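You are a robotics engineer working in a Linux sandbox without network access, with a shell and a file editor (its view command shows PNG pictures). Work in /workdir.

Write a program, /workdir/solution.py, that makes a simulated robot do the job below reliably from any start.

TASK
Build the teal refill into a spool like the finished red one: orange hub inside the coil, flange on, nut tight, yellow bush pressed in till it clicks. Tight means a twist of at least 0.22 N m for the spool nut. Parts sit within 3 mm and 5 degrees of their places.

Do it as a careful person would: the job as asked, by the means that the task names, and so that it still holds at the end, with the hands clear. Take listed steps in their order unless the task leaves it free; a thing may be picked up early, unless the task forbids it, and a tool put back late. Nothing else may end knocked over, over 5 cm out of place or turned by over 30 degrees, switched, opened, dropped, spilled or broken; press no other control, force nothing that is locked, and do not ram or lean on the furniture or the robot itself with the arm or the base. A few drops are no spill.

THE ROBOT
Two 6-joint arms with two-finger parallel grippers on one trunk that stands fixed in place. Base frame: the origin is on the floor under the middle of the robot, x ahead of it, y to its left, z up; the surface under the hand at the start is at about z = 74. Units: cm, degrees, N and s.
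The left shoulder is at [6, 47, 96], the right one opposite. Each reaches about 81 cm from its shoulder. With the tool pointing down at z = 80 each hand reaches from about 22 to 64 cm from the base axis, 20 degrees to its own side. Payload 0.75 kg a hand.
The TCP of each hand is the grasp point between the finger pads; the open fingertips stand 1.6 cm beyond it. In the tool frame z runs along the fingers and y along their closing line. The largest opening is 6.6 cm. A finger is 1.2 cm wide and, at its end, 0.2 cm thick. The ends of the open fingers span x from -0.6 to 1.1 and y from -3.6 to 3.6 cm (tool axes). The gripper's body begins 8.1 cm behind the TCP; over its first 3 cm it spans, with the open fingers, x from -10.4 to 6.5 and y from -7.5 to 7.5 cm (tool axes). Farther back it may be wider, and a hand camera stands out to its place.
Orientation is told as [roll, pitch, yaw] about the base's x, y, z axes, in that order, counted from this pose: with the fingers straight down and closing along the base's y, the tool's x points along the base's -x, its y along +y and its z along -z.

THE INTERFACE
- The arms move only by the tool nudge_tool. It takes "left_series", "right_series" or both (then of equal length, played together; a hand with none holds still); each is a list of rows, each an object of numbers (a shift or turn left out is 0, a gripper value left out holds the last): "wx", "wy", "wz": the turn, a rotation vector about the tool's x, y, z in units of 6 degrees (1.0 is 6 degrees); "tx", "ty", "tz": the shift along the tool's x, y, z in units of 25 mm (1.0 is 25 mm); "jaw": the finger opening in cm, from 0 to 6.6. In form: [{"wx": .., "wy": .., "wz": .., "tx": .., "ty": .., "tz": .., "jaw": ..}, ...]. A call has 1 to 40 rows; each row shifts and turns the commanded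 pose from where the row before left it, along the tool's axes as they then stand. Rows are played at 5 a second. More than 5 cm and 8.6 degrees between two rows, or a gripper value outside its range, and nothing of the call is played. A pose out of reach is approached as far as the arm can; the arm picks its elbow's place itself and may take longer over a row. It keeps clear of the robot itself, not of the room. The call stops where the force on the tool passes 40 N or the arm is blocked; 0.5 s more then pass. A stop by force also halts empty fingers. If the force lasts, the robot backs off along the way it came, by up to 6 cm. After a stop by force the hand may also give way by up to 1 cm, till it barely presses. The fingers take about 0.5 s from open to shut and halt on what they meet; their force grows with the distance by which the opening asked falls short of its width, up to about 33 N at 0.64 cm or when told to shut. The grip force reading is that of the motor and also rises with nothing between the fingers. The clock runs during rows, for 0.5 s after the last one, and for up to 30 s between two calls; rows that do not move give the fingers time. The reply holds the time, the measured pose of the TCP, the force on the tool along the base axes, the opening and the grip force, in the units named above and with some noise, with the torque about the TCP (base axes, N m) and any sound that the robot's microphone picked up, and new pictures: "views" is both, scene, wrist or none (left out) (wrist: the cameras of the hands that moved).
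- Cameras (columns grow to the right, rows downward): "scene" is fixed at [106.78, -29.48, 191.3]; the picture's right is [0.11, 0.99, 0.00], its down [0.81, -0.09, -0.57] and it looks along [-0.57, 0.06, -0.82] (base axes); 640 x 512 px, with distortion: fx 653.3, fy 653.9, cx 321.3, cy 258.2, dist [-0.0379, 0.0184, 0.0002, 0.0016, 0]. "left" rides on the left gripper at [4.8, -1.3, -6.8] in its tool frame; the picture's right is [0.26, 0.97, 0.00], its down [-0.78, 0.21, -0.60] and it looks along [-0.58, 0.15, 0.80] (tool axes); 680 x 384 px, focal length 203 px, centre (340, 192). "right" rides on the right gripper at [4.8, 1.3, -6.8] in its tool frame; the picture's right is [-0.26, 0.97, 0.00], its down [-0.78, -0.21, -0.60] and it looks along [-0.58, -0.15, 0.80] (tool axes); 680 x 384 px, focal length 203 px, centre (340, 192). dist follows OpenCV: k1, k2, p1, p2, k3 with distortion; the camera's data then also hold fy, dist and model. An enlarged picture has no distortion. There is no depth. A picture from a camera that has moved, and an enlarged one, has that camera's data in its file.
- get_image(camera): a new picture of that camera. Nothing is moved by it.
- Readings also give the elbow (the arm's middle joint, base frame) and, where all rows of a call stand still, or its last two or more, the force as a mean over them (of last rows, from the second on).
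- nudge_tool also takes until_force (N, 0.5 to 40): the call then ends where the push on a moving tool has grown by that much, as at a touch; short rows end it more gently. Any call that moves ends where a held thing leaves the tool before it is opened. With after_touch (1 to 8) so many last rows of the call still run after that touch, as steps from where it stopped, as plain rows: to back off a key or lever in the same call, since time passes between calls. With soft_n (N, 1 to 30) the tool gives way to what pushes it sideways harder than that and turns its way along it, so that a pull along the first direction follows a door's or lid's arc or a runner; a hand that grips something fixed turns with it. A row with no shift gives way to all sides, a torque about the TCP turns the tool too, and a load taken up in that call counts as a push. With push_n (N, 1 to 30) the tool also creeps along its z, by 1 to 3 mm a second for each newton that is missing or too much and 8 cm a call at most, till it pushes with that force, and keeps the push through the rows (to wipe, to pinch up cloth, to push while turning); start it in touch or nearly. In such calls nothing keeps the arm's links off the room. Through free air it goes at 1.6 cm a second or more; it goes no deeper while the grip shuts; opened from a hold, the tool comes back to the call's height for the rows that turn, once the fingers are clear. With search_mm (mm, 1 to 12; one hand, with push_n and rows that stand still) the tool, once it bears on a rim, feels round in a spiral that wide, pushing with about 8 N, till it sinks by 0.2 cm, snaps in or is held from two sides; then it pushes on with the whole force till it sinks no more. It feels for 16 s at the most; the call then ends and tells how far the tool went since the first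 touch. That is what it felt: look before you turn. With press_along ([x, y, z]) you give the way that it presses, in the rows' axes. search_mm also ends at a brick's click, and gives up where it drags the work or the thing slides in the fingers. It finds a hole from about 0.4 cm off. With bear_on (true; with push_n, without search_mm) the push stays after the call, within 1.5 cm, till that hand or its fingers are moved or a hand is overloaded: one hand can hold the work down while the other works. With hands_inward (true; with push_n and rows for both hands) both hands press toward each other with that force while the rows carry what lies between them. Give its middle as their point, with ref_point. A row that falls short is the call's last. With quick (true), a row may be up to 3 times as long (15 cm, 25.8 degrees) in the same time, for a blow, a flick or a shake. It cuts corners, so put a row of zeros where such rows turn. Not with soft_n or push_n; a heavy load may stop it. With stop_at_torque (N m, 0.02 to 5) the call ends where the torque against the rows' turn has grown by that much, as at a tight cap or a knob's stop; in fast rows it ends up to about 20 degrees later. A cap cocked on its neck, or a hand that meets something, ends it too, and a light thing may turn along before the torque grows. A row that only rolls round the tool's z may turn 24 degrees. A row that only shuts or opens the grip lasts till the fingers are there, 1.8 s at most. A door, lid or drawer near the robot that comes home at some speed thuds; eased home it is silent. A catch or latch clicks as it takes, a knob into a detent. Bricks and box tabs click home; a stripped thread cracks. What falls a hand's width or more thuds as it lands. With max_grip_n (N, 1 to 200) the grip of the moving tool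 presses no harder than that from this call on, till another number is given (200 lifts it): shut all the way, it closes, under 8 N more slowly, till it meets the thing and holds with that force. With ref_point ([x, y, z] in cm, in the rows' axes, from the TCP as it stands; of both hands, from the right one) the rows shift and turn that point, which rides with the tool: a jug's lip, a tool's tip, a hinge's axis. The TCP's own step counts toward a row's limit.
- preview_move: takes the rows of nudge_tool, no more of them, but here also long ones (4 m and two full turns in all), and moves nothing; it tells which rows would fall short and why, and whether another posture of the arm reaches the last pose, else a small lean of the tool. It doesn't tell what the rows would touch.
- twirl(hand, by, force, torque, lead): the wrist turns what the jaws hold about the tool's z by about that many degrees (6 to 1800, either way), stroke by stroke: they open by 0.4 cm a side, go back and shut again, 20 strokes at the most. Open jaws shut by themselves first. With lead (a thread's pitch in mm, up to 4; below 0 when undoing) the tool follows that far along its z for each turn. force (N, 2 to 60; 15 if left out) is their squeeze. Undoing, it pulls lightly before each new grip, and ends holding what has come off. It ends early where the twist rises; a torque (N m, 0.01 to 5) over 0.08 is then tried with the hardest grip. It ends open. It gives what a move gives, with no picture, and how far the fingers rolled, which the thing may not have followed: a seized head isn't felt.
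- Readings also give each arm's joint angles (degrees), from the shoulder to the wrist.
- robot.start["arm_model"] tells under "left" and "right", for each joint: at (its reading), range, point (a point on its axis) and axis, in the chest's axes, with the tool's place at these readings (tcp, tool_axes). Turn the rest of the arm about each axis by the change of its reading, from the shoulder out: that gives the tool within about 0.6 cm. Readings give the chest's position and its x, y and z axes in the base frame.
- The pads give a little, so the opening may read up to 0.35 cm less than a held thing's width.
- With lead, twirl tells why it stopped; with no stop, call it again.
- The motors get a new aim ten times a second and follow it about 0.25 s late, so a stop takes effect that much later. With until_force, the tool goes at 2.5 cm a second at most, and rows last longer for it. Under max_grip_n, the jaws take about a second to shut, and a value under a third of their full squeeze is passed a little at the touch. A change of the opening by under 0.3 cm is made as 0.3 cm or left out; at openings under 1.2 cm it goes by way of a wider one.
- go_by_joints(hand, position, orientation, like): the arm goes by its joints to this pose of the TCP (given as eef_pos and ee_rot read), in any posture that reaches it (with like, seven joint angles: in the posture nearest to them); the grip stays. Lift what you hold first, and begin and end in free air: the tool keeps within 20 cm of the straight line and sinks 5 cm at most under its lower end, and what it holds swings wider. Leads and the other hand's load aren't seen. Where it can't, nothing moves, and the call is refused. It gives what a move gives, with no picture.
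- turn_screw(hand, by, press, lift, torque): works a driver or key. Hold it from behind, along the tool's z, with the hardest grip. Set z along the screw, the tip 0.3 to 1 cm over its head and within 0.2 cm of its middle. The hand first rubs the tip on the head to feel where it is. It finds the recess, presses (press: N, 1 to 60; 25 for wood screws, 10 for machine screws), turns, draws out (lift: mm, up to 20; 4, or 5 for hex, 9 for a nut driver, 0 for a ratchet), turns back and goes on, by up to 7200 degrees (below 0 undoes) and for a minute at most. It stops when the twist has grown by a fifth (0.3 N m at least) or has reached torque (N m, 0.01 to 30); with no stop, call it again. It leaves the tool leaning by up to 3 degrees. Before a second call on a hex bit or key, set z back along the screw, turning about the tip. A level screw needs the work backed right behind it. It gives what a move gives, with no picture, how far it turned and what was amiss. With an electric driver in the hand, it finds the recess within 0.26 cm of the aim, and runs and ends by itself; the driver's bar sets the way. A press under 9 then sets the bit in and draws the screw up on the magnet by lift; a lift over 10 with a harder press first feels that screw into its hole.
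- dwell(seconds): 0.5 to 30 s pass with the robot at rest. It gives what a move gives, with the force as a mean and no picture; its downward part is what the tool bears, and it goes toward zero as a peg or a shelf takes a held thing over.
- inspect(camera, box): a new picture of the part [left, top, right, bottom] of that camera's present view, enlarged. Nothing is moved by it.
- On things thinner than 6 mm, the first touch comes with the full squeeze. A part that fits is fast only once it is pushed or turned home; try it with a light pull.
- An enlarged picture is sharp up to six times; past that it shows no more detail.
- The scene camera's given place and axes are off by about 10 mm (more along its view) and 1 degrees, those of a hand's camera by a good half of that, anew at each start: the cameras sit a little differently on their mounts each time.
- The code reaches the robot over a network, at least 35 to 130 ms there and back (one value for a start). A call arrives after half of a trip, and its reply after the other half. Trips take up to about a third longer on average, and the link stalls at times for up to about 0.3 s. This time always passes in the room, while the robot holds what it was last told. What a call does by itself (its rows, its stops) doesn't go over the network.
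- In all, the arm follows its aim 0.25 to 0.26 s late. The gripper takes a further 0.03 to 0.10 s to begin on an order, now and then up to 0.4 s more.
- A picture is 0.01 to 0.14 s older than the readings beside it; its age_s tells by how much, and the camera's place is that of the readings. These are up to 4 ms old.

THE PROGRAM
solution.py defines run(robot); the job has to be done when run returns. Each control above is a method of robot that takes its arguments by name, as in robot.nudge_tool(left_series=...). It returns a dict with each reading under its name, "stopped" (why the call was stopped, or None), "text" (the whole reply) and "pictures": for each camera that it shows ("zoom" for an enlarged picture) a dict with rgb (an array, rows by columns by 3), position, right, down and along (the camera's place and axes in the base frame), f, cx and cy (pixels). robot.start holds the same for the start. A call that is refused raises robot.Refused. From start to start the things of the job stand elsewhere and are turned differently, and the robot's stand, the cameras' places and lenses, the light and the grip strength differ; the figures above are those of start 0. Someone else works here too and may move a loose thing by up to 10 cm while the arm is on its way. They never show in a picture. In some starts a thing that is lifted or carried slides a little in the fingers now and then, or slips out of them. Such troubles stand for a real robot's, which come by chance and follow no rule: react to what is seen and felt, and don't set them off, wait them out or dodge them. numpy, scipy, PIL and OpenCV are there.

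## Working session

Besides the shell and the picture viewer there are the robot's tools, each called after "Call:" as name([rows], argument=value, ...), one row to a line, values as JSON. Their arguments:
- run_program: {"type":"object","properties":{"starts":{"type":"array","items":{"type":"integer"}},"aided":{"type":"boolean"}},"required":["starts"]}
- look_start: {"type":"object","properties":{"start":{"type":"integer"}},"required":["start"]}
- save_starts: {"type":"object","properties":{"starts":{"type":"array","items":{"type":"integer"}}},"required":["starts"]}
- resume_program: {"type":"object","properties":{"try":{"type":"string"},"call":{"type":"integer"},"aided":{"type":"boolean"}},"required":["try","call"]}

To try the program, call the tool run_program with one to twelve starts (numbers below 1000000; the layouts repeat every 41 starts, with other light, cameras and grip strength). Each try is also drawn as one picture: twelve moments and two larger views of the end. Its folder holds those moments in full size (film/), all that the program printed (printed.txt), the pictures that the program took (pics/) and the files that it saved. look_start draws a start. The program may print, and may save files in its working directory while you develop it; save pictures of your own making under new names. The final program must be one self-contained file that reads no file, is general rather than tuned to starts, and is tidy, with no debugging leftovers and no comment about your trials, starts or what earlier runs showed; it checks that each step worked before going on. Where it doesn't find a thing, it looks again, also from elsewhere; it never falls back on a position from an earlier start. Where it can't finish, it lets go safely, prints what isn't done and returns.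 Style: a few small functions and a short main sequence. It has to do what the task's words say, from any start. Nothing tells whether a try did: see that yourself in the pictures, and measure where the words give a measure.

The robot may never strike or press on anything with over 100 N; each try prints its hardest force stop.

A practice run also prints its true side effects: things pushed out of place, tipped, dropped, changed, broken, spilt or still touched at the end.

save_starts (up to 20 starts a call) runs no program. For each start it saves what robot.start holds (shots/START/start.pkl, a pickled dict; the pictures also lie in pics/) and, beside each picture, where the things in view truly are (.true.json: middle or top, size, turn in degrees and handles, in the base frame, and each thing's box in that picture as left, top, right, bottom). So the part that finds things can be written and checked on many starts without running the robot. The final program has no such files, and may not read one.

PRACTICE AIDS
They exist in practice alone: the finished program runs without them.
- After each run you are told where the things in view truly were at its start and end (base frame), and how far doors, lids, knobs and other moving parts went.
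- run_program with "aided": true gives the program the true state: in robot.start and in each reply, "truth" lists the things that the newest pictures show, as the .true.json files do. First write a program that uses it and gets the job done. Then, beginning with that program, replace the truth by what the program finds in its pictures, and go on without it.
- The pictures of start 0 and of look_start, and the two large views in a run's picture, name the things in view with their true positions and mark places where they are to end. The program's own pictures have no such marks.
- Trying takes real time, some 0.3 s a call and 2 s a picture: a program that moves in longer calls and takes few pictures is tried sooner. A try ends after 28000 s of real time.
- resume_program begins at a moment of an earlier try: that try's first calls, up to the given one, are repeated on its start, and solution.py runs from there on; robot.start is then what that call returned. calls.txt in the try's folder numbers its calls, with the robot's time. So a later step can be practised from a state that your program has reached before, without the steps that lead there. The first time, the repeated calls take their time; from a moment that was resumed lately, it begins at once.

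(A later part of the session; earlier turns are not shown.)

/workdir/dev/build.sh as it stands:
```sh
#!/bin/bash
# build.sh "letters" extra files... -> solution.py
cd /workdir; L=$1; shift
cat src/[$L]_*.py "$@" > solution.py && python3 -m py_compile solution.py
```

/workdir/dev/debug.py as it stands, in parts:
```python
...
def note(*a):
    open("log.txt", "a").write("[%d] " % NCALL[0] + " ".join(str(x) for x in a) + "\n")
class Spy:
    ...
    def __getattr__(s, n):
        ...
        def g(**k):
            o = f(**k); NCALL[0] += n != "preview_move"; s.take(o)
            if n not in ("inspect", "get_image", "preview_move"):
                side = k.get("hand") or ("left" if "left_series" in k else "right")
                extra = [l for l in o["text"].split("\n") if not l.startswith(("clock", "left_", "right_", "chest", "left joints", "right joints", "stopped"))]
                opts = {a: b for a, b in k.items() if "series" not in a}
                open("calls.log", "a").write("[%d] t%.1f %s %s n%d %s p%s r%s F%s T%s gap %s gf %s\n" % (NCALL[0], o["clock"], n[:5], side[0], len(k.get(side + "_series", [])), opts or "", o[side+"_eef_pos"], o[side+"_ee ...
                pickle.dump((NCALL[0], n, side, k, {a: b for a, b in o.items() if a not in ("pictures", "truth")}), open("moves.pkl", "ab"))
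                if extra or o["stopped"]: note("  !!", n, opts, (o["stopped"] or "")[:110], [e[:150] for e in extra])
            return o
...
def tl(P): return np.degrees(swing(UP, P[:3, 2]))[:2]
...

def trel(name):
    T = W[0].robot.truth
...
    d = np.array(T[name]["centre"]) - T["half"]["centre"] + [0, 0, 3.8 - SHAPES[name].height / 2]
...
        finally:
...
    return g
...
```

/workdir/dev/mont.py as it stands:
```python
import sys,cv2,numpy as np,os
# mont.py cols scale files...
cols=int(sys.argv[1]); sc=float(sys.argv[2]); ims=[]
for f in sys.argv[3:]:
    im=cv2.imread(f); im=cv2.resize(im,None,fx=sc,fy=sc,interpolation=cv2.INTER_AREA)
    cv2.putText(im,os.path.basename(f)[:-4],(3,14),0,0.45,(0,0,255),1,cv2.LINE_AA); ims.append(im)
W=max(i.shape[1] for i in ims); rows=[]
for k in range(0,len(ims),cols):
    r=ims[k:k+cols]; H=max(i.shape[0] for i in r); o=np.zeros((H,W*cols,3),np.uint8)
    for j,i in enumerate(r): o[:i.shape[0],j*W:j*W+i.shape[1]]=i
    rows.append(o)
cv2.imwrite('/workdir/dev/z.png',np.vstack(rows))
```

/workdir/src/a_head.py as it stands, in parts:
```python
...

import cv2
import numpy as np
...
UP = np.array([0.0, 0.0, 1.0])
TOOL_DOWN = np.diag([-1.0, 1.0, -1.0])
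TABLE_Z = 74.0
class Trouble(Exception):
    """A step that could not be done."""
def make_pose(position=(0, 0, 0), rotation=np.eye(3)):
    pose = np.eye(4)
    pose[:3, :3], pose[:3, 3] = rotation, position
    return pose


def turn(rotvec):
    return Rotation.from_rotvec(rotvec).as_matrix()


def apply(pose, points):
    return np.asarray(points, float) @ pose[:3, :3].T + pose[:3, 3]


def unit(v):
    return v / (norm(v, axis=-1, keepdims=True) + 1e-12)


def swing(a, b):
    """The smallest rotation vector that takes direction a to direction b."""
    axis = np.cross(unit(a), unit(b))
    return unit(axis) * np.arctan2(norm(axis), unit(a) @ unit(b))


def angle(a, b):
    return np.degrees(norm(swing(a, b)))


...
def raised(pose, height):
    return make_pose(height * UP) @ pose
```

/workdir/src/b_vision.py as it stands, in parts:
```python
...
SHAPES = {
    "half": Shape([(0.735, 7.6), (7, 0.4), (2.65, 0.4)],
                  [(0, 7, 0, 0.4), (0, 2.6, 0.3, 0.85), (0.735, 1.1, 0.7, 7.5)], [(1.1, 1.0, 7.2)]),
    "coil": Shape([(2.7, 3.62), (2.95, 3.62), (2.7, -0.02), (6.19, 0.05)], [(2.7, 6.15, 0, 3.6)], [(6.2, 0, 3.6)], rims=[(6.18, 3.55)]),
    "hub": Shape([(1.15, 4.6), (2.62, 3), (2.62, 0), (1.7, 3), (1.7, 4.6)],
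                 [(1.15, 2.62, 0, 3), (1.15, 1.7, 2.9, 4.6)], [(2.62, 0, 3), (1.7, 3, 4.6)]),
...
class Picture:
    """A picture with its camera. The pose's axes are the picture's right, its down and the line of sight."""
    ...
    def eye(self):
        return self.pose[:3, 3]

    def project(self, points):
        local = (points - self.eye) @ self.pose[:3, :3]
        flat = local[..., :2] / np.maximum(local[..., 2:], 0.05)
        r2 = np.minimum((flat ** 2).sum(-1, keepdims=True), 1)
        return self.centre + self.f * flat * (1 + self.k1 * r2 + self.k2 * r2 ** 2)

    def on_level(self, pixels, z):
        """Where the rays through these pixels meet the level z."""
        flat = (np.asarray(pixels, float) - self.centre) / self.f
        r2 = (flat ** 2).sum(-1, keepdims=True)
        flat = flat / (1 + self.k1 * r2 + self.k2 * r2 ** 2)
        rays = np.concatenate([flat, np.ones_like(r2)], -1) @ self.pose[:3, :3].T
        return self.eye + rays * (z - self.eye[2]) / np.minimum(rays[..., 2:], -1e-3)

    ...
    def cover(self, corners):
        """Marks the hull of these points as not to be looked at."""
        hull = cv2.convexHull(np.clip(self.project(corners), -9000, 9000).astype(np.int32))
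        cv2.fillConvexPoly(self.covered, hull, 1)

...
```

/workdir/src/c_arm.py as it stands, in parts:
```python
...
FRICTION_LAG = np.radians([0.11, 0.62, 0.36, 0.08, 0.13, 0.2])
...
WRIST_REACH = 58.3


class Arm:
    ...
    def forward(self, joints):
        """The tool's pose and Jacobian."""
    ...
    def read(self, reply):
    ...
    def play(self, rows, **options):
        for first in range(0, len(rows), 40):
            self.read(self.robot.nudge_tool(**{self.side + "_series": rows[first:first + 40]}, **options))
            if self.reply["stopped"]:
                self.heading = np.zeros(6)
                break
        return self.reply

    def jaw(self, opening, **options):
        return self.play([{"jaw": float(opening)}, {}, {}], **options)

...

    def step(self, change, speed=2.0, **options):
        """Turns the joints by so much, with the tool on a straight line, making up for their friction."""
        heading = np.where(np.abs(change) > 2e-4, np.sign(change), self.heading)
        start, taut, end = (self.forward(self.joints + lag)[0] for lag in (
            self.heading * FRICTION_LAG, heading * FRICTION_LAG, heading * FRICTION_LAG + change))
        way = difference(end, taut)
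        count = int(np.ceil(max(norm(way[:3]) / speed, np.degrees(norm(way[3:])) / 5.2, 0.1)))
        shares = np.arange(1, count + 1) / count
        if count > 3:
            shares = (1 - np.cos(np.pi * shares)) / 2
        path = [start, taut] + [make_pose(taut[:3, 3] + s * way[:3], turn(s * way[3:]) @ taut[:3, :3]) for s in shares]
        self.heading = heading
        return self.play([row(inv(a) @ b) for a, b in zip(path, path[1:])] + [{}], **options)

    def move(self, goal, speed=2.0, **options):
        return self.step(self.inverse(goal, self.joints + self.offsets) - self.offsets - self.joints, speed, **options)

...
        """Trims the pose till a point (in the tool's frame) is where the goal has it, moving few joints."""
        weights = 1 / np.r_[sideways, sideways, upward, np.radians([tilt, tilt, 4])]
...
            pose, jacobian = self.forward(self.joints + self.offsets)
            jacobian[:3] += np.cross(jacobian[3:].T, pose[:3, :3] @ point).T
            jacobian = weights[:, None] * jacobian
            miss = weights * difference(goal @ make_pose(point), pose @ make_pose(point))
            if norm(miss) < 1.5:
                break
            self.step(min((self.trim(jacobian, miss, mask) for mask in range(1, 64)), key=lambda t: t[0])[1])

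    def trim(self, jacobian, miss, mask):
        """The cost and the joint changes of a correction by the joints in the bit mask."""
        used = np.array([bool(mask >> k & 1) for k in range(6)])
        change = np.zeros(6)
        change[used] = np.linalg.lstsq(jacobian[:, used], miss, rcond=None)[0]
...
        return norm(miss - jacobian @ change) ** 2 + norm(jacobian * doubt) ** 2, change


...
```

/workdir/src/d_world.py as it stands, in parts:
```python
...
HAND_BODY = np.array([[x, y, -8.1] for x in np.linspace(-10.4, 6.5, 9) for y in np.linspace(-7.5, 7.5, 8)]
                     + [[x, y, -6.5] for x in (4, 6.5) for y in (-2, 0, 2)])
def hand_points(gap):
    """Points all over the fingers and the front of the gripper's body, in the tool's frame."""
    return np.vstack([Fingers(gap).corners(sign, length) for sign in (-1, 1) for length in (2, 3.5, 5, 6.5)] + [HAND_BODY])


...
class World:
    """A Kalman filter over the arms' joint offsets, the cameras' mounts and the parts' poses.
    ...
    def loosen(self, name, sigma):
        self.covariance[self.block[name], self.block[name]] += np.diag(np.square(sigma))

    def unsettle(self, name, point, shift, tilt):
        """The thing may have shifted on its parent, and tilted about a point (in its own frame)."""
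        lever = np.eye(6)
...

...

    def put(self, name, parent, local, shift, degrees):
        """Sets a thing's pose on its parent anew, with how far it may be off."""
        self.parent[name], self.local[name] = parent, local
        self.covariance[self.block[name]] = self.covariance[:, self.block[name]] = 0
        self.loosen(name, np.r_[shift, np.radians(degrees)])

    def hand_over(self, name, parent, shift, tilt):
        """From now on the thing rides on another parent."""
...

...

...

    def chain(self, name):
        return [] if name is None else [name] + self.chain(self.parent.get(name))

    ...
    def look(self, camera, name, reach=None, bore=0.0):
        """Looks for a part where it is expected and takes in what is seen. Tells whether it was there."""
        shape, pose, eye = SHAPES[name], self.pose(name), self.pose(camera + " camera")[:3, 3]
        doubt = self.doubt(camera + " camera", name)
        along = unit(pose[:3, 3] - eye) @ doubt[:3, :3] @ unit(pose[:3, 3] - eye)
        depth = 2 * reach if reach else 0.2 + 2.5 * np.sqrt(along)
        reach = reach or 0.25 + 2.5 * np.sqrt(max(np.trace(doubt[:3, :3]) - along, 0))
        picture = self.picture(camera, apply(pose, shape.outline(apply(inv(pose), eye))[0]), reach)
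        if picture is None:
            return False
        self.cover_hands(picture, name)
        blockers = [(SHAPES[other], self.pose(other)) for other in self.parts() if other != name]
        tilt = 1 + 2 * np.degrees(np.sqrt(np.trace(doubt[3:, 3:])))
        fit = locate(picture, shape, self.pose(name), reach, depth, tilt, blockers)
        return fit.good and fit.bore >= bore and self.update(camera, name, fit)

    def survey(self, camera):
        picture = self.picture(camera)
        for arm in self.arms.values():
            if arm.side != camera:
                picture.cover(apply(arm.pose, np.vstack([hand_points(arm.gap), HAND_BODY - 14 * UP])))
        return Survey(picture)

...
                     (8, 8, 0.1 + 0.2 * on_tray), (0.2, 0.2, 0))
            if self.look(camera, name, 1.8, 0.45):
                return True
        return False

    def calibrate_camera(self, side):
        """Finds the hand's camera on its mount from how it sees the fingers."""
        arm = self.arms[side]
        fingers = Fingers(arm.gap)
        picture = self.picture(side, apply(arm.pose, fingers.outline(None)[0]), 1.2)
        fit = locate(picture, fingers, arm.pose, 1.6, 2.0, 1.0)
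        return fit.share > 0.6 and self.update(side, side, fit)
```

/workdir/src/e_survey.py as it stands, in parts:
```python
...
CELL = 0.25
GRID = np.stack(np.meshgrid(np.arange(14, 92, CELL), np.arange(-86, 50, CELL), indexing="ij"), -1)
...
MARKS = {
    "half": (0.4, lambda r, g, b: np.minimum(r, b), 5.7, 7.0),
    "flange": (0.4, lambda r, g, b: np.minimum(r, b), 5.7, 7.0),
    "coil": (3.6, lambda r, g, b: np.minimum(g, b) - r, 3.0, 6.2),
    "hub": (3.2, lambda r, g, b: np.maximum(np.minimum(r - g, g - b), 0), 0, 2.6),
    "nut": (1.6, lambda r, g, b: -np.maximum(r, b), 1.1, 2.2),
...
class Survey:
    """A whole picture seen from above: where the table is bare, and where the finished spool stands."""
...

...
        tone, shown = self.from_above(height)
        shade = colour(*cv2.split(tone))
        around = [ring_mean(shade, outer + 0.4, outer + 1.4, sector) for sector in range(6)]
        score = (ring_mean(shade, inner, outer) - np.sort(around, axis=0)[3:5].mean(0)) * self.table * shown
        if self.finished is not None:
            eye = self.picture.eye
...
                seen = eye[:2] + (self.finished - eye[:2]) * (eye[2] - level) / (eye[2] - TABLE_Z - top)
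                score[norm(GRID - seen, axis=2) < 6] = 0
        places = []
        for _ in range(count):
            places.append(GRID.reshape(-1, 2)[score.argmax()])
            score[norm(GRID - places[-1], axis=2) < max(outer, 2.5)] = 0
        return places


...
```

```bash
cd /workdir
python3 - <<'EOF'
p='src/c_arm.py'; s=open(p).read()
s=s.replace("WRIST_REACH = 58.3\n","STEP_SCATTER = np.radians([0.07, 0.08, 0.08, 0.3, 0.3, 0.3])\nWRIST_REACH = 58.3\n")
s=s.replace("doubt = used * (3e-4 + FRICTION_LAG * np.where(np.sign(change) == self.heading, 0.04, 0.15))","doubt = used * STEP_SCATTER * np.where(np.sign(change) == self.heading, 0.5, 1)")
s=s.replace("for _ in range(7):\n            pose, jacobian = self.forward(self.joints + self.offsets)","for _ in range(5):\n            pose, jacobian = self.forward(self.joints + self.offsets)")
s=s.replace("def settle(self, goal, point, sideways=0.04, upward=0.2, tilt=0.7):","def settle(self, goal, point, sideways=0.05, upward=0.15, tilt=1.0):")
s=s.replace('''    def step(self, change''','''    def roll(self, degrees, per_row=23.5, **options):
        """Turns the tool about its own axis."""
        count = int(np.ceil(abs(degrees) / per_row + 1e-6))
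        return self.play([{"wz": float(degrees / count / 6)}] * count + [{}] * 3, **options)

    def step(self, change''')
open(p,'w').write(s)

p='src/d_world.py'; s=open(p).read()
a=s.index("    def survey(self, camera):"); b=s.index("    def calibrate_camera")
s=s[:a]+'''    def survey(self, camera):
        picture = self.picture(camera)
        for arm in self.arms.values():
            if arm.side != camera:
                picture.cover(apply(arm.pose, np.vstack([hand_points(arm.gap), HAND_BODY - 14 * UP])))
        return Survey(picture)

    def find(self, name, camera, survey):
        """Tries the places that have the part's colour, till an enlarged picture shows its shape there.
        A part that sits on the spool half is found together with it."""
        loose = "half" if self.parent.get(name) == "half" else name
        level = TABLE_Z + MARKS[name][0] + (self.local[name][2, 3] if loose != name else 0)
        on_tray = SHAPES[loose].radius < 3
        for place in survey.places(name, level):
            pixel = survey.picture.project(np.r_[place, level])
            place = Picture(self.robot.start["pictures"][camera], self.pose(camera + " camera")).on_level(pixel, level)
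            self.put(loose, None, make_pose([*place[:2], TABLE_Z + 0.3 * on_tray]),
                     (8, 8, 0.1 + 0.2 * on_tray), (0.2, 0.2, 0))
            if self.look(camera, name, 1.8, 0.45):
                return True
        return False

'''+s[b:]
s=s.replace('''    def put(self, name, parent''','''    def may_have_slid(self, name, shift):
        self.loosen(name, [shift, shift, 0, 0, 0, 0])

    def put(self, name, parent''')
open(p,'w').write(s)

p='src/e_survey.py'; s=open(p).read()
s=s.replace('''    def places(self, name, count=4):
        """The likeliest places of a part, the best first."""
        height, colour, inner, outer = MARKS[name]
''','''    def places(self, name, level, count=5):
        """The likeliest places of a part whose mark is at that level, the best first."""
        height, (_, colour, inner, outer) = level - TABLE_Z, MARKS[name]
''')
s=s.replace("for level in (2, 4.4, 8):","for top in (2, 4.4, 8):").replace("(eye[2] - TABLE_Z - height) / (eye[2] - TABLE_Z - level)","(eye[2] - level) / (eye[2] - TABLE_Z - top)")
s=s.replace('''            self.debug = [*(self.debug if len(places) > 1 else []), round(float(score.max()))]\n''','').replace("        self.debug = score.max()\n","")
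open(p,'w').write(s)
EOF
cat > src/f_grip.py <<'EOF'


# ---------------------------------------------------------------- taking, carrying and setting down

# The fingertips' height above the part's underside, the opening to come with, the opening read when holding.
GRIPS = {"half": (6.4, 4.5, 2.0), "coil": (2.75, 4.8, 3.5), "hub": (3.45, 5.2, 3.24), "flange": (0.75, 6.6, 4.9),
         "nut": (0.4, 6.4, 4.45), "bush": (1.3, 4.5, 2.29)}
TIP = np.array([0.33, 0, 1.6])
COIL_WALL, COIL_ROLL = 4.45, 5
CARRY_Z = TABLE_Z + 9.6


def require(condition, what):
    if not condition:
        raise Trouble(what)


def bearing(arm, place):
    return np.degrees(np.arctan2(place[1] - arm.shoulder[1], place[0] - arm.shoulder[0]))


def tool_rotation(yaw, lean=0, roll=0):
    return Rotation.from_euler("xyz", [roll, -lean, yaw], degrees=True).as_matrix() @ TOOL_DOWN


def within_reach(arm, pose):
    while arm.stretch(pose) > WRIST_REACH:
        pose = make_pose(0.2 * unit(arm.shoulder - apply(pose, [0, 0, -20])) * [1, 1, 0.1]) @ pose
    return pose


def lift(arm, height, speed=2.0):
    arm.move(within_reach(arm, raised(arm.pose, height)), speed)


def park(arm):
    """Takes the hand up and back, out of the other hand's way and of the scene camera's view of the table."""
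    place = np.array([29, 0.85 * arm.shoulder[1], 97])
    if arm.pose[2, 3] < 88:
        lift(arm, 90 - arm.pose[2, 3])
    if norm(arm.pose[:3, 3] - place) > 3:
        arm.move(make_pose(place, tool_rotation(bearing(arm, place))), 3)


def grip_pose(arm, name, place, twist, lean, wall):
    """The tool's pose on a part. The coil is held by its left or right wall, with the inner finger flat on it."""
    rotation = tool_rotation(bearing(arm, place) + twist, lean, wall * COIL_ROLL)
    tip = place + GRIPS[name][0] * UP - wall * COIL_WALL * unit(rotation[:, 1] * [1, 1, 0])
    return make_pose(tip - rotation @ TIP, rotation)


def clearance(world, name, points):
    """How far the points stay from the other parts."""
    least = 9.0
    for other in world.parts():
        local = apply(inv(world.pose(other)), points)
        for _, radius, _, top in SHAPES[other].tubes if other != name else ():
            least = min(least, np.maximum(norm(local[:, :2], axis=1) - radius, local[:, 2] - top).min())
    return least


def plan_grip(world, arm, name, goal, hover, most_lean):
    """The most upright grip that reaches the part, its goal and the hover above that, and keeps the hand clear."""
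    pose, options = world.pose(name), []
    twists = np.arange(-90, 91, 15.0)
    if name == "nut":
        lobe = np.degrees(np.arctan2(pose[1, 0], pose[0, 0])) - bearing(arm, pose[:3, 3])
        twists = lobe % 45 + np.arange(-90, 90, 45)
    for grip in itertools.product(twists, range(0, most_lean + 1, 4), (-1, 1) if name == "coil" else (0,)):
        start, end = (grip_pose(arm, name, place, *grip) for place in (pose[:3, 3], goal))
        stretch = max(map(arm.stretch, (start, raised(start, 3), end, raised(end, hover))))
        if stretch < WRIST_REACH:
            room = min(clearance(world, name, apply(start, hand_points(GRIPS[name][1]))),
                       clearance(world, name, apply(end, HAND_BODY)))
            options.append((grip[1] + 0.15 * abs(grip[0]) + 2 * max(stretch - 56, 0) + 25 * max(1.2 - room, 0), grip))
    return min(options)[1] if options else None


def pick(world, arm, name, grip):
    """Comes down on a part in steps, looking at it from each, shuts the fingers on it and lifts it."""
    def goal(height):
        return within_reach(arm, raised(grip_pose(arm, name, world.pose(name)[:3, 3], *grip), height))

    arm.jaw(GRIPS[name][1])
    for height in max(CARRY_Z + 2 - world.pose(name)[2, 3] - GRIPS[name][0], 5), 3:
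        arm.move(goal(height), 2.5)
        require(world.look(arm.side, name), f"the {name} is not where it was")
    arm.settle(goal(3), TIP, 0.12, 0.3, 1.5)
    arm.move(goal(0), 1)
    arm.settle(goal(0), TIP, 0.08, 0.1, 1.5)
    require(world.look(arm.side, name), f"the {name} is not between the fingers")
    arm.jaw(0)
    require(abs(arm.gap - GRIPS[name][2]) < 0.6, f"the fingers did not shut on the {name}")
    world.hand_over(name, arm.side, 0.2, 3)
    lift(arm, 3, 1.2)
    world.loosen(arm.side, np.radians([0.05, 0.2, 0.2, 0.4, 0.4, 0.1]))
    check_hold(world, arm, name)
    lift(arm, max(CARRY_Z - world.pose(name)[2, 3], 0.5))
    check_hold(world, arm, name)


def check_hold(world, arm, name):
    """Sees how the part lies in the fingers now."""
    require(arm.gap > GRIPS[name][2] / 2, f"the {name} slipped out of the fingers")
    for shift, tilt in (0.12, 2.5), (0.6, 8):
        world.unsettle(name, apply(inv(world.local[name]), TIP), shift, tilt)
        if world.look(arm.side, name):
            return
    raise Trouble(f"the {name} is not seen in the fingers")


def holding_at(world, arm, name, place):
    """The tool's pose that holds the part upright at a place, turned along with the arm."""
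    part = world.pose(name)
    rotation = turn(np.radians(bearing(arm, place) - bearing(arm, part[:3, 3])) * UP)
    rotation = turn(swing(rotation @ part[:3, 2], UP)) @ rotation @ arm.pose[:3, :3]
    return within_reach(arm, make_pose(place - rotation @ world.local[name][:3, 3], rotation))


def bring(world, arm, name, place, speed=2.0):
    arm.move(holding_at(world, arm, name, place), speed)
    check_hold(world, arm, name)


def release(world, arm, name, parent):
    """Opens the fingers a little and takes them up along the part."""
    world.hand_over(name, parent, 0.25, 2.5)
    arm.jaw(min(arm.gap + (0.6 if name == "coil" else 1.4), 6.6))
    lift(arm, 2.5, 1)
    lift(arm, max(CARRY_Z + 3 - arm.pose[2, 3], 1))


def free_spot(world, name):
    """A bare place on the table that suits the right arm and, for a part that it is to hand on, the left arm too."""
    survey = world.survey("scene")
    right, left = (norm(GRID - world.arms[side].shoulder[:2], axis=2) for side in ("right", "left"))
    bare = survey.bare | (norm(GRID - world.pose(name)[:2, 3], axis=2) < SHAPES[name].radius + 1.5) & survey.table
    room = cv2.distanceTransform((bare if name == "half" else survey.bare).astype(np.uint8), cv2.DIST_L2, 5) * CELL
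    for other in world.parts():
        if name not in world.chain(other):
            keep_off = SHAPES[other].radius + 1.5 * (other == "half")
            room = np.minimum(room, norm(GRID - world.pose(other)[:2, 3], axis=2) - keep_off)
    if name == "half":
        cost = norm(GRID - world.pose(name)[:2, 3], axis=2) + 9 * np.maximum(right - 55, 0)
    else:
        cost = np.maximum(left, right + 3) + 0.2 * left
    cost[room < SHAPES[name].radius + (0.7 if name in ("half", "coil") else 2.5)] = np.inf
    require(np.isfinite(cost.min()), f"there is no room to set the {name} down")
    return np.r_[GRID.reshape(-1, 2)[cost.argmin()], TABLE_Z]


def move_closer(world, arm, name):
    """Sets a part down where the right arm reaches it well."""
    spot = free_spot(world, name)
    grip = plan_grip(world, arm, name, spot, 3, 44)
    require(grip, f"the {name} is out of reach")
    pick(world, arm, name, grip)
    bring(world, arm, name, np.r_[spot[:2], CARRY_Z])
    bring(world, arm, name, spot + 1.5 * UP)
    arm.move(holding_at(world, arm, name, spot), 0.4)
    arm.settle(holding_at(world, arm, name, spot), world.local[name][:3, 3], 0.5, 0.07, 1.5)
    release(world, arm, name, None)
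    require(world.look(arm.side, name), f"the {name} did not stay where it was set down")
    park(arm)
EOF
cat > src/g_job.py <<'EOF'


# ---------------------------------------------------------------- the job

# Heights of a part's underside on the spool: just before it meets a close fit, where it is let go, where it belongs.
STACK = {"coil": (1.7, 0.45, 0.4), "hub": (7.9, 1.05, 1.0), "flange": (6.0, 4.05, 4.0),
         "nut": (7.9, 6.4, 5.7), "bush": (7.9, 6.75, 6.6)}
PITCH = 0.2


def over_spool(world, height):
    return world.pose("half")[:3, 3] + height * UP


def on_spool(world, name):
    """How far a part is off the spool's axis, how high it is and how much it tilts."""
    pose = inv(world.pose("half")) @ world.pose(name)
    return norm(pose[:2, 3]), pose[2, 3], angle(pose[:3, 2], UP)


def widest_on_spool(world):
    return next((name for name in ("flange", "coil") if world.parent.get(name) == "half"), "half")


def see_spool(world, camera):
    return any([world.look(camera, name) for name in dict.fromkeys([widest_on_spool(world), "half"])])


def search(world, name):
    """Looks for a part all over the table: with the scene camera, then from above with each hand's camera."""
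    if world.find(name, "scene", world.survey("scene")):
        return
    for side, y in ("right", -50), ("right", -20), ("left", 15):
        arm, place = world.arms[side], np.array([36, y, 100])
        arm.move(within_reach(arm, make_pose(place, tool_rotation(bearing(arm, place) / 2))), 3)
        found = world.find(name, side, world.survey(side))
        park(arm)
        if found:
            return
    raise Trouble(f"the {name} cannot be found")


def get_ready(world):
    for side, arm in world.arms.items():
        arm.jaw(6.6)
        park(arm)
        world.calibrate_camera(side)
    survey = world.survey("scene")
    for name in SHAPES:
        if not world.find(name, "scene", survey):
            search(world, name)


def fetch(world, arm, name):
    """Takes a part with the right hand; one that lies too far away is first handed on by the left."""
    def plan(most_lean):
        return plan_grip(world, arm, name, over_spool(world, STACK[name][1]), 9.6 - STACK[name][1], most_lean)

    if not plan(24) and plan_grip(world, world.arms["left"], name, free_spot(world, name), 3, 44):
        park(arm)
        move_closer(world, world.arms["left"], name)
    require(plan(44), f"the {name} is out of reach")
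    pick(world, arm, name, plan(44))


def carry_to_spool(world, arm, name):
    """Stops beside the spindle, where the hand's camera sees it past the part, then goes over it."""
    for _ in range(3):
        above = over_spool(world, 9.6)
        aside = unit(holding_at(world, arm, name, above)[:3, 1] * [1, 1, 0]) * (SHAPES[name].radius + 2.7)
        bring(world, arm, name, above + (aside if world.local[name][1, 3] > 1 else -aside))
        if see_spool(world, arm.side):
            return bring(world, arm, name, over_spool(world, 9.6), 1.5)
        park(arm)
        search(world, widest_on_spool(world))
    raise Trouble("the spool is not seen")


def lower(world, arm, name):
    """Lines the part up just above its fit and lowers it; where it catches, it is lifted and lined up again."""
    gate, rest, _ = STACK[name]
    for _ in range(4):
        bring(world, arm, name, over_spool(world, gate), 1)
        see_spool(world, arm.side)
        arm.settle(holding_at(world, arm, name, over_spool(world, gate)), world.local[name][:3, 3])
        for height, speed in dict.fromkeys([(max(gate - 1.5, rest), 0.35), (rest, 0.35 if gate - rest <= 1.5 else 0.8)]):
            arm.move(raised(arm.pose, height - on_spool(world, name)[1]), speed, until_force=22)
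            world.may_have_slid("half", 0.25)
            check_hold(world, arm, name)
            if on_spool(world, name)[1] > height + 0.35:
                break
        else:
            return
        lift(arm, gate + 0.5 - on_spool(world, name)[1], 1)
    raise Trouble(f"the {name} does not go on")


def confirm(world, arm, name, height):
    """Checks that a part that was let go sits on the spool's axis, no higher than that."""
    see_spool(world, arm.side)
    require(world.look(arm.side, name), f"the {name} is not seen on the spool")
    off, z, tilt = on_spool(world, name)
    require(off < 0.35 and z < height + 0.22 and tilt < 3.5, f"the {name} does not sit right")
    spin = np.arctan2(world.local[name][1, 0], world.local[name][0, 0])
    world.put(name, "half", make_pose(min(z, height) * UP, turn(spin * UP)), (0.05, 0.05, 0.06), (0.3, 0.3, 0))


def put_on(world, name):
    arm = world.arms["right"]
    fetch(world, arm, name)
    carry_to_spool(world, arm, name)
    lower(world, arm, name)
    release(world, arm, name, "half")
    world.may_have_slid("half", 0.25)
    confirm(world, arm, name, STACK[name][1])


def upright_over_spool(world, arm, height, yaw):
    """The tool's pose with its roll axis on the spindle's and the fingertips at a height."""
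    return make_pose(over_spool(world, height + TIP[2]), tool_rotation(yaw))


def regrip_nut(world, arm):
    """Rolls the open hand back as far as it goes and shuts it on two opposite lobes of the nut."""
    def goal():
        yaw, lobe = (np.degrees(np.arctan2(pose[1, 0], pose[0, 0])) for pose in (arm.pose, world.pose("nut")))
        return upright_over_spool(world, arm, on_spool(world, "nut")[1] + 0.55, yaw + 180 + (lobe - yaw + 22.5) % 45 - 22.5)

    arm.jaw(6.4)
    world.may_have_slid("half", 0.3)
    arm.roll(-148 - np.degrees(arm.joints[5]))
    require(world.look(arm.side, "nut"), "the nut is not seen on the spindle")
    see_spool(world, arm.side)
    arm.move(goal(), 1)
    arm.settle(goal(), TIP * UP, 0.07, 0.12, 1.0)
    arm.jaw(0)
    require(abs(arm.gap - GRIPS["nut"][2]) < 0.3, "the fingers did not shut on the nut")


def tighten_nut(world):
    arm = world.arms["right"]
    arm.jaw(6.4)
    arm.move(upright_over_spool(world, arm, 9.5, bearing(arm, over_spool(world, 0))))
    for _ in range(10):
        regrip_nut(world, arm)
        start = arm.joints[5]
        near = on_spool(world, "nut")[1] < STACK["nut"][2] + 0.3
        arm.roll(165 - np.degrees(start), 8 if near else 23.5, push_n=4, stop_at_torque=0.25)
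        world.local["nut"] = world.local["nut"] @ make_pose(-PITCH * (arm.joints[5] - start) / (2 * np.pi) * UP)
        world.loosen("nut", [0, 0, 0.08, 0, 0, 0])
        if stroke_done(world, arm):
            break
    arm.jaw(6.4)
    lift(arm, 4)
    arm.roll(-np.degrees(arm.joints[5]))
    world.may_have_slid("half", 0.3)
    confirm(world, arm, "nut", STACK["nut"][2])


def press_bush(world):
    arm = world.arms["right"]
    yaw = bearing(arm, over_spool(world, 0))
    arm.move(make_pose(over_spool(world, 10.5) - tool_rotation(yaw) @ TIP, tool_rotation(yaw)))
    arm.jaw(1.3)
    see_spool(world, arm.side)
    goal = make_pose(over_spool(world, 9.0) - tool_rotation(yaw) @ TIP, tool_rotation(yaw))
    arm.move(goal, 1)
    arm.settle(goal, TIP, 0.08, 0.15, 1.5)
    press_probe(world, arm)
    lift(arm, 4)
    arm.jaw(5)
    world.may_have_slid("half", 0.3)
    confirm(world, arm, "bush", STACK["bush"][2])
EOF
sed -i 's/^import cv2$/import itertools\n\nimport cv2/' src/a_head.py
python3 - <<'EOF'
p='/workdir/src/d_world.py'; s=open(p).read()
s=s.replace('''    def chain(self, name):''','''    def parts(self):
        return [name for name in SHAPES if name in self.local]

    def chain(self, name):''')
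s=s.replace("for other in SHAPES if other != name and other in self.local]","for other in self.parts() if other != name]")
open(p,'w').write(s)
p='/workdir/dev/debug.py'; s=open(p).read()
s=s.replace('"left joints", "right joints"))]','"left joints", "right joints", "stopped"))]').replace('note("  !!", n, opts, o["stopped"], extra)','note("  !!", n, opts, (o["stopped"] or "")[:110], [e[:150] for e in extra])')
s+='''
def trel(name):
    T = W[0].robot.truth
    if name not in T or "half" not in T: return ""
    d = np.array(T[name]["centre"]) - T["half"]["centre"] + [0, 0, 3.8 - SHAPES[name].height / 2]
    return "%s tilt %s yaw %s; half %s yaw %s" % (d, T[name]["tilt"], T[name]["yaw"], T["half"]["centre"][:2], T["half"]["yaw"])
def rel(w, name, tag=""):
    P = inv(w.pose("half")) @ w.pose(name); note("  REL", tag, name, P[:3, 3], tl(P), "| T", trel(name))
def traced(fn, show):
    def g(*a, **k):
        note(fn.__name__.upper(), *[x if not isinstance(x, Arm) else x.side for x in a if not isinstance(x, World)])
        try: return fn(*a, **k)
        except Trouble as t: note("TROUBLE in", fn.__name__, t); raise
        finally:
            if show and "half" in W[0].local: rel(W[0], show if show != 1 else [x for x in a if isinstance(x, str)][0], fn.__name__)
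    return g
for _n, _s in dict(pick=0, move_closer=0, search=0, carry_to_spool=1, lower=1, regrip_nut="nut").items(): globals()[_n] = traced(globals()[_n], _s)
_confirm = confirm
def confirm(world, arm, name, height):
    _put = world.put
    def put(*a): rel(world, name, "confirm"); _put(*a)
    world.put = put
    try: _confirm(world, arm, name, height)
    except Trouble as t: rel(world, name, "confirm FAILED " + str(t)); raise
    finally: del world.put
_init = World.__init__
def init(self, robot): W[0] = self; _init(self, Spy(robot))
World.__init__ = init
'''
open(p,'w').write(s)
EOF
cat > dev/main.py <<'EOF'

def stroke_done(world, arm):
    note("stroke", np.degrees(arm.joints[5]), arm.reply["right_ft_torque"][2], arm.force)
    if not arm.reply["stopped"]: return False
    for j in range(14):
        if np.degrees(arm.joints[5]) > 168: return False
        arm.roll(2.5, push_n=12); world.picture("right")
        note(" creep q6 %.1f Tz %.2f" % (np.degrees(arm.joints[5]), arm.reply["right_ft_torque"][2]), arm.force, arm.gap, trel("nut"))
        if abs(arm.reply["right_ft_torque"][2]) > 1.3: break
    return on_spool(world, "nut")[1] < 5.9
def press_probe(world, arm):
    for j in range(12):
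        arm.play([{"tz": 0.25 / 2.5}, {}, {}, {}]); world.picture("right"); note(" press", arm.pose[2, 3].round(2), arm.force, trel("bush"))
        if arm.reply["stopped"]: break
def run(robot):
    world = World(robot); get_ready(world)
    for name in STACK:
        for k in range(3):
            try: put_on(world, name); break
            except Trouble:
                for arm in world.arms.values(): arm.jaw(6.6); park(arm)
                world.parent[name] = None; search(world, name)
        if name == "nut": tighten_nut(world)
        if name == "bush": press_bush(world)
    park(world.arms["right"])
EOF
dev/build.sh abcdefg dev/debug.py dev/main.py && echo ok
```

```text
ok
```

Call:
run_program(starts=[85,0], aided=true)

```text
start 85: the program crashed; ended at 314 s after 221 calls; force stops 0; side effects: none; picture: runs/014_start85/film.png
truly, at the start (base frame, cm): empty spool half middle [37.0, -37.8, 77.8], turned 178.0 degrees; teal refill coil middle [44.0, -19.5, 75.8], turned 41.0 degrees; orange hub middle [42.3, -2.5, 76.7], turned -89.0 degrees; top flange middle [38.6, -61.7, 74.9], turned -115.0 degrees; spool nut middle [35.0, -2.7, 75.1], turned -89.0 degrees; yellow bush middle [29.6, -2.9, 75.5], turned -89.0 degrees; purple parts tray middle [36.8, -2.7, 74.7], turned -89.0 degrees; finished red spool middle [62.1, -46.6, 78.3], turned -97.0 degrees
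truly, at the end (base frame, cm): empty spool half middle [47.8, -36.7, 77.8], turned -180.0 degrees; teal refill coil middle [47.7, -36.8, 76.2], turned 23.0 degrees; orange hub middle [47.8, -36.8, 77.3], turned -120.0 degrees; top flange middle [47.9, -36.8, 78.9], turned -72.0 degrees; spool nut middle [47.8, -36.7, 80.5], turned -133.0 degrees; yellow bush middle [29.6, -2.9, 75.5], turned -89.0 degrees; finished red spool middle [62.1, -46.6, 78.3], turned -97.0 degrees; purple parts tray middle [36.8, -2.7, 74.7], turned -89.0 degrees
Traceback (most recent call last):
  File "solution.py", line 1141, in run
    if name == "nut": tighten_nut(world)
                      ~~~~~~~~~~~^^^^^^^
  File "solution.py", line 1009, in tighten_nut
    regrip_nut(world, arm)
    ~~~~~~~~~~^^^^^^^^^^^^
  File "solution.py", line 1102, in g
    try: return fn(*a, **k)
                ~~^^^^^^^^^
  File "solution.py", line 996, in regrip_nut
    require(world.look(arm.side, "nut"), "the nut is not seen on the spindle")
    ~~~~~~~^^^^^^^^^^^^^^^^^^^^^^^^^^^^^^^^^^^^^^^^^^^^^^^^^^^^^^^^^^^^^^^^^^^
  File "solution.py", line 715, in require
    raise Trouble(what)
<run_path>.Trouble: the nut is not seen on the spindle

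start 0: the program crashed; ended at 293 s after 231 calls; force stops 0; side effects: none; picture: runs/014_start0/film.png
truly, at the start (base frame, cm): empty spool half middle [49.3, -26.8, 77.8], turned 91.0 degrees; teal refill coil middle [43.3, -7.7, 75.8], turned -95.0 degrees; orange hub middle [47.6, 7.0, 76.7], turned -90.0 degrees; top flange middle [43.9, -50.5, 74.9], turned -81.0 degrees; spool nut middle [40.3, 7.0, 75.1], turned -90.0 degrees; yellow bush middle [34.9, 7.0, 75.5], turned -90.0 degrees; purple parts tray middle [42.1, 7.0, 74.7], turned -90.0 degrees; finished red spool middle [69.7, -32.9, 78.3], turned -66.0 degrees
truly, at the end (base frame, cm): empty spool half middle [50.3, -26.7, 77.8], turned 90.0 degrees; teal refill coil middle [50.3, -26.8, 76.2], turned -122.0 degrees; orange hub middle [50.3, -26.7, 77.3], turned -150.0 degrees; top flange middle [50.2, -26.8, 78.9], turned -52.0 degrees; spool nut middle [50.3, -26.7, 81.0], turned -69.0 degrees; yellow bush middle [34.9, 7.0, 75.5], turned -90.0 degrees; finished red spool middle [69.7, -32.9, 78.3], turned -66.0 degrees; purple parts tray middle [42.1, 7.0, 74.7], turned -90.0 degrees
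Traceback (most recent call last):
  File "solution.py", line 1141, in run
    if name == "nut": tighten_nut(world)
                      ~~~~~~~~~~~^^^^^^^
  File "solution.py", line 1009, in tighten_nut
    regrip_nut(world, arm)
    ~~~~~~~~~~^^^^^^^^^^^^
  File "solution.py", line 1102, in g
    try: return fn(*a, **k)
                ~~^^^^^^^^^
  File "solution.py", line 996, in regrip_nut
    require(world.look(arm.side, "nut"), "the nut is not seen on the spindle")
    ~~~~~~~^^^^^^^^^^^^^^^^^^^^^^^^^^^^^^^^^^^^^^^^^^^^^^^^^^^^^^^^^^^^^^^^^^^
  File "solution.py", line 715, in require
    raise Trouble(what)
<run_path>.Trouble: the nut is not seen on the spindle
```

```bash
cd /workdir/runs/014_start85 && grep -v "fit[01]\|settle" log.txt | sed -n '9,200p' | cut -c1-210 | grep -v "^\[.*\] \(CARRY\|LOWER\)"; tail -3 log.txt | cut -c1-200; tail -8 calls.log | cut -c1-200
```

```text
[62]   REL carry_to_spool hub [-0.04 -0.03  9.56] [-0.4 -0.2] | T [ 0.  -0.1  9.5] tilt 1 yaw -124.0; half [37.1, -37.9] yaw 178.0
[70]   REL lower hub [-0.08  0.02  1.13] [0.29 0.28] | T [0.  0.  1.1] tilt 0 yaw -124.0; half [37.1, -37.9] yaw 178.0
[76]   REL confirm hub [-0.03 -0.02  1.07] [ 0.09 -0.03] | T [0. 0. 1.] tilt 0 yaw -124.0; half [37.1, -37.9] yaw 178.0
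[76] PICK right flange (np.float64(0.0), 0, 0)
[94]   REL carry_to_spool flange [ 0.1  -0.13  9.64] [-0.59 -0.34] | T [ 0.1  -0.2   9.64] tilt 1 yaw -74.0; half [37.1, -37.9] yaw 178.0
[110]   REL lower flange [0.07 0.03 4.12] [ 0.02 -0.74] | T [0.1  0.1  4.04] tilt 1 yaw -74.0; half [37.0, -38.0] yaw 178.0
[116]   REL confirm flange [ 0.03 -0.13  4.07] [ 0.12 -0.19] | T [ 0.1  -0.2   4.04] tilt 0 yaw -73.0; half [37.0, -38.0] yaw 178.0
[116] PICK right nut (np.float64(-32.57982975005461), 0, 0)
[135]   REL carry_to_spool nut [-0.04 -0.06  9.49] [-0.37  0.42] | T [ 0.  -0.1  9.5] tilt 1 yaw -130.0; half [37.0, -38.0] yaw 178.0
[142]   REL lower nut [-0.09  0.04  6.55] [0.86 2.28] | T [0.  0.  6.5] tilt 1 yaw -130.0; half [37.0, -38.0] yaw 178.0
[148]   REL confirm nut [-0.06  0.02  6.43] [-0.14  2.03] | T [0.  0.  6.4] tilt 0 yaw -130.0; half [37.0, -38.0] yaw 178.0
[150] REGRIP_NUT right
[158]   REL regrip_nut nut [0.02 0.   6.38] [ 0.16 -0.31] | T [0.  0.  6.4] tilt 0 yaw -130.0; half [37.0, -38.1] yaw 178.0
[159] stroke 164.65945155854314 0.01 [-0.8 -0.7  7.8]
[159] REGRIP_NUT right
[166]   REL regrip_nut nut [ 0.02 -0.01  6.19] [-0.09 -0.28] | T [0.  0.  6.2] tilt 0 yaw -78.0; half [37.0, -38.1] yaw 177.0
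[167] stroke 164.16683808182694 0.19 [-3.  -0.9 13.8]
[167] REGRIP_NUT right
[175]   REL regrip_nut nut [ 0.03 -0.01  6.  ] [-0.09 -0.31] | T [0.  0.  6.1] tilt 0 yaw -37.0; half [37.8, -37.9] yaw 138.0
[176] stroke 164.39676399814311 0.18 [-2.5 -0.2  7.3]
[176] REGRIP_NUT right
[185]   REL regrip_nut nut [ 0.04 -0.01  5.83] [-0.04 -0.32] | T [-0.1  0.   5.9] tilt 0 yaw 14.0; half [38.5, -37.8] yaw 94.0
[187] stroke 162.96106787976976 0.31 [-1.6 -0.5  8.6]
[187] REGRIP_NUT right
[196]   REL regrip_nut nut [ 0.02 -0.01  5.71] [-0.09 -0.32] | T [0.  0.  5.8] tilt 0 yaw 54.0; half [39.4, -37.3] yaw 6.0
[198] stroke 162.46699093543825 0.39 [ 2.1 -0.3  9.6]
[198] REGRIP_NUT right
[206]   REL regrip_nut nut [ 0.02 -0.01  5.68] [-0.12 -0.3 ] | T [0.  0.  5.8] tilt 0 yaw 111.0; half [40.0, -37.0] yaw 64.0
[208] stroke 163.75614501798785 0.28 [ 0.4 -0.7 10.6]
[208] REGRIP_NUT right
[216]   REL regrip_nut nut [ 0.02 -0.01  5.69] [-0.17 -0.38] | T [0.1 0.  5.8] tilt 0 yaw 144.0; half [40.8, -36.6] yaw 97.0
[218] stroke 163.6936611753252 0.25 [1.7 0.  8.5]
[218] REGRIP_NUT right
[221] TROUBLE in regrip_nut the nut is not seen on the spindle
[221]   REL regrip_nut nut [ 0.02 -0.01  5.52] [-0.17 -0.38] | T [0.  0.  5.8] tilt 0 yaw -133.0; half [47.8, -36.7] yaw -180.0
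[221]    fit099 wrist nut sh0.24 n10 b0.21 reach1.5 d[-0.02 -0.67 -1.17] tilt[-0.01 -0.49]
[221] TROUBLE in regrip_nut the nut is not seen on the spindle
[221]   REL regrip_nut nut [ 0.02 -0.01  5.52] [-0.17 -0.38] | T [0.  0.  5.8] tilt 0 yaw -133.0; half [47.8, -36.7] yaw -180.0
[210] t290.3 nudge r n17  p[40.32, -36.88, 81.23] r[-2.2, 0.6, 161.8] F[-1.6, -0.7, 1.3] T[-0.06, -0.18, 0.09] gap 6.37 gf 0.1
[214] t292.5 nudge r n3  p[40.06, -36.89, 81.05] r[-0.7, -1.9, 160.8] F[-10.6, -2.6, 0.7] T[0.05, -0.26, 0.01] gap 6.37 gf 0.2
[215] t293.6 nudge r n3  p[40.67, -36.66, 81.79] r[-1.5, -1.0, 161.1] F[-0.8, -0.3, -7.7] T[-0.06, -0.14, 0.08] gap 6.37 gf 0.1
[216] t295.0 nudge r n3  p[40.66, -36.64, 81.83] r[-1.6, -1.1, 161.5] F[-0.3, -1.3, -4.1] T[-0.04, -0.26, 0.07] gap 4.45 gf 33.0
[217] t307.9 nudge r n40 {'push_n': 4, 'stop_at_torque': 0.25} p[41.66, -36.19, 81.51] r[-1.1, 2.9, -149.8] F[2.0, -0.2, 9.0] T[-0.2, 0.08, 0.14] gap 4.35 gf 30.0
[218] t309.1 nudge r n3 {'push_n': 4, 'stop_at_torque': 0.25} p[41.66, -36.19, 81.51] r[-1.1, 2.9, -149.8] F[1.7, 0.0, 8.5] T[-0.12, 0.1, 0.25] gap 4.35 gf 29.8
[219] t310.4 nudge r n3  p[41.7, -36.41, 81.48] r[-1.2, 2.9, -151.2] F[-2.6, -1.5, 8.0] T[0.1, -0.2, 0.12] gap 6.34 gf 0.1
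[220] t314.4 nudge r n17  p[41.37, -36.23, 81.18] r[-2.8, 0.4, 161.3] F[1.0, 0.2, 4.4] T[-0.11, 0.23, 0.08] gap 6.34 gf 0.1
```

```bash
cd /workdir/runs/014_start0 && grep -v "fit[01]\|settle" log.txt | cut -c1-210 | grep -v "^\[.*\] \(CARRY\|LOWER\)"; tail -3 log.txt | cut -c1-200; tail -8 calls.log | cut -c1-200; python3 ../../dev/mont.py 3 0.8 $(ls fit*.jpg | tail -3) $(ls ../014_start85/fit*.jpg | tail -3)
```

```text
[14] PICK right coil (np.float64(0.0), 0, -1)
[36]   REL carry_to_spool coil [-0.01 -0.09  9.61] [-0.13 -0.21] | T [0.   0.   9.59] tilt 0 yaw -119.0; half [49.3, -26.8] yaw 91.0
[42]   REL lower coil [ 0.02 -0.01  0.54] [ 0.25 -0.1 ] | T [ 0.   -0.1   0.49] tilt 0 yaw -120.0; half [49.3, -26.8] yaw 91.0
[48]   REL confirm coil [-0.04 -0.02  0.42] [-0.22 -0.24] | T [0.   0.   0.39] tilt 0 yaw -120.0; half [49.4, -27.0] yaw 91.0
[51] MOVE_CLOSER left hub
[52] PICK left hub (np.float64(0.0), 4, 0)
[86] PICK right hub (np.float64(0.0), 0, 0)
[108]   REL carry_to_spool hub [-0.23 -0.34  8.53] [-0.67  1.54] | T [-0.2 -0.3  8.5] tilt 2 yaw -148.0; half [49.4, -27.0] yaw 91.0
[136]   REL lower hub [-0.01 -0.07  1.1 ] [-0.07 -0.17] | T [ 0.  -0.1  1. ] tilt 1 yaw -148.0; half [49.5, -26.9] yaw 91.0
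[142]   REL confirm hub [ 0.02 -0.05  1.04] [0.07 0.36] | T [ 0.1 -0.1  1. ] tilt 0 yaw -148.0; half [49.5, -26.9] yaw 91.0
[142] PICK right flange (np.float64(0.0), 0, 0)
[165]   REL carry_to_spool flange [-0.29 -0.19  9.13] [-0.49 -0.01] | T [-0.3  -0.2   9.14] tilt 1 yaw -51.0; half [49.5, -26.9] yaw 91.0
[174]   REL lower flange [-0.01 -0.05  4.1 ] [ 0.43 -0.82] | T [-0.1  -0.1   4.04] tilt 1 yaw -51.0; half [49.5, -26.9] yaw 91.0
[180]   REL confirm flange [-0.09 -0.11  4.08] [-0.18 -0.12] | T [-0.1  -0.1   4.04] tilt 0 yaw -51.0; half [49.5, -26.9] yaw 91.0
[180] PICK right nut (np.float64(-35.79648621930733), 24, 0)
[201]   REL carry_to_spool nut [-0.09 -0.09  9.27] [0.67 3.71] | T [-0.2 -0.1  9.3] tilt 5 yaw -117.0; half [49.5, -26.9] yaw 91.0
[209]   REL lower nut [0.02 0.02 6.56] [0.56 0.27] | T [ 0.  -0.1  6.6] tilt 1 yaw -118.0; half [49.5, -26.9] yaw 91.0
[215]   REL confirm nut [-0.05  0.05  6.41] [1.29 1.33] | T [0.  0.  6.4] tilt 0 yaw -118.0; half [49.5, -26.9] yaw 91.0
[217] REGRIP_NUT right
[227]   REL regrip_nut nut [ 0.02 -0.    6.36] [ 0.01 -0.36] | T [0.  0.  6.5] tilt 0 yaw -118.0; half [49.6, -26.8] yaw 91.0
[228] stroke 164.82039869167218 0.12 [2.7 1.2 8.9]
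[228] REGRIP_NUT right
[231] TROUBLE in regrip_nut the nut is not seen on the spindle
[231]   REL regrip_nut nut [ 0.02 -0.    6.18] [ 0.01 -0.36] | T [0.  0.  6.3] tilt 0 yaw -69.0; half [50.3, -26.7] yaw 90.0
[231]    fit093 wrist nut sh0.45 n78 b0.36 reach1.5 d[0.81 0.23 0.1 ] tilt[-0.66 -0.62]
[231] TROUBLE in regrip_nut the nut is not seen on the spindle
[231]   REL regrip_nut nut [ 0.02 -0.    6.18] [ 0.01 -0.36] | T [0.  0.  6.3] tilt 0 yaw -69.0; half [50.3, -26.7] yaw 90.0
[223] t277.5 nudge r n5  p[49.57, -27.09, 82.64] r[0.4, -1.8, 173.5] F[2.9, 1.0, 4.8] T[-0.04, 0.23, -0.01] gap 6.45 gf 0.1
[224] t278.8 nudge r n3  p[49.42, -27.13, 82.41] r[0.6, -1.8, 172.6] F[3.7, 1.6, 3.8] T[-0.19, 0.19, 0.06] gap 6.45 gf 0.1
[225] t280.2 nudge r n3  p[49.37, -27.18, 82.37] r[0.7, -1.9, 172.5] F[9.5, 4.7, -4.2] T[-0.07, 0.25, -0.02] gap 6.45 gf 0.0
[226] t281.4 nudge r n3  p[49.53, -27.11, 82.56] r[0.5, -1.7, 172.9] F[-0.5, 0.6, -6.8] T[-0.01, 0.0, -0.04] gap 6.45 gf 0.0
[227] t282.9 nudge r n3  p[49.7, -27.08, 82.68] r[0.5, -1.3, 173.2] F[9.4, 4.8, 0.2] T[-0.13, 0.25, 0.02] gap 4.42 gf 33.6
[228] t286.9 nudge r n17 {'push_n': 4, 'stop_at_torque': 0.25} p[50.46, -26.84, 82.35] r[0.2, 0.8, -140.5] F[2.7, 1.2, 8.9] T[-0.24, 0.21, 0.12] gap 4.38 gf 31.3
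[229] t288.4 nudge r n3  p[50.3, -26.78, 82.09] r[-0.2, 0.7, -140.8] F[2.3, 0.5, 3.9] T[-0.2, 0.21, 0.04] gap 6.38 gf 0.1
[230] t292.4 nudge r n17  p[50.15, -26.83, 81.77] r[-0.5, 0.1, 172.1] F[-1.7, -1.2, 3.0] T[-0.05, -0.04, 0.04] gap 6.38 gf 0.0
```

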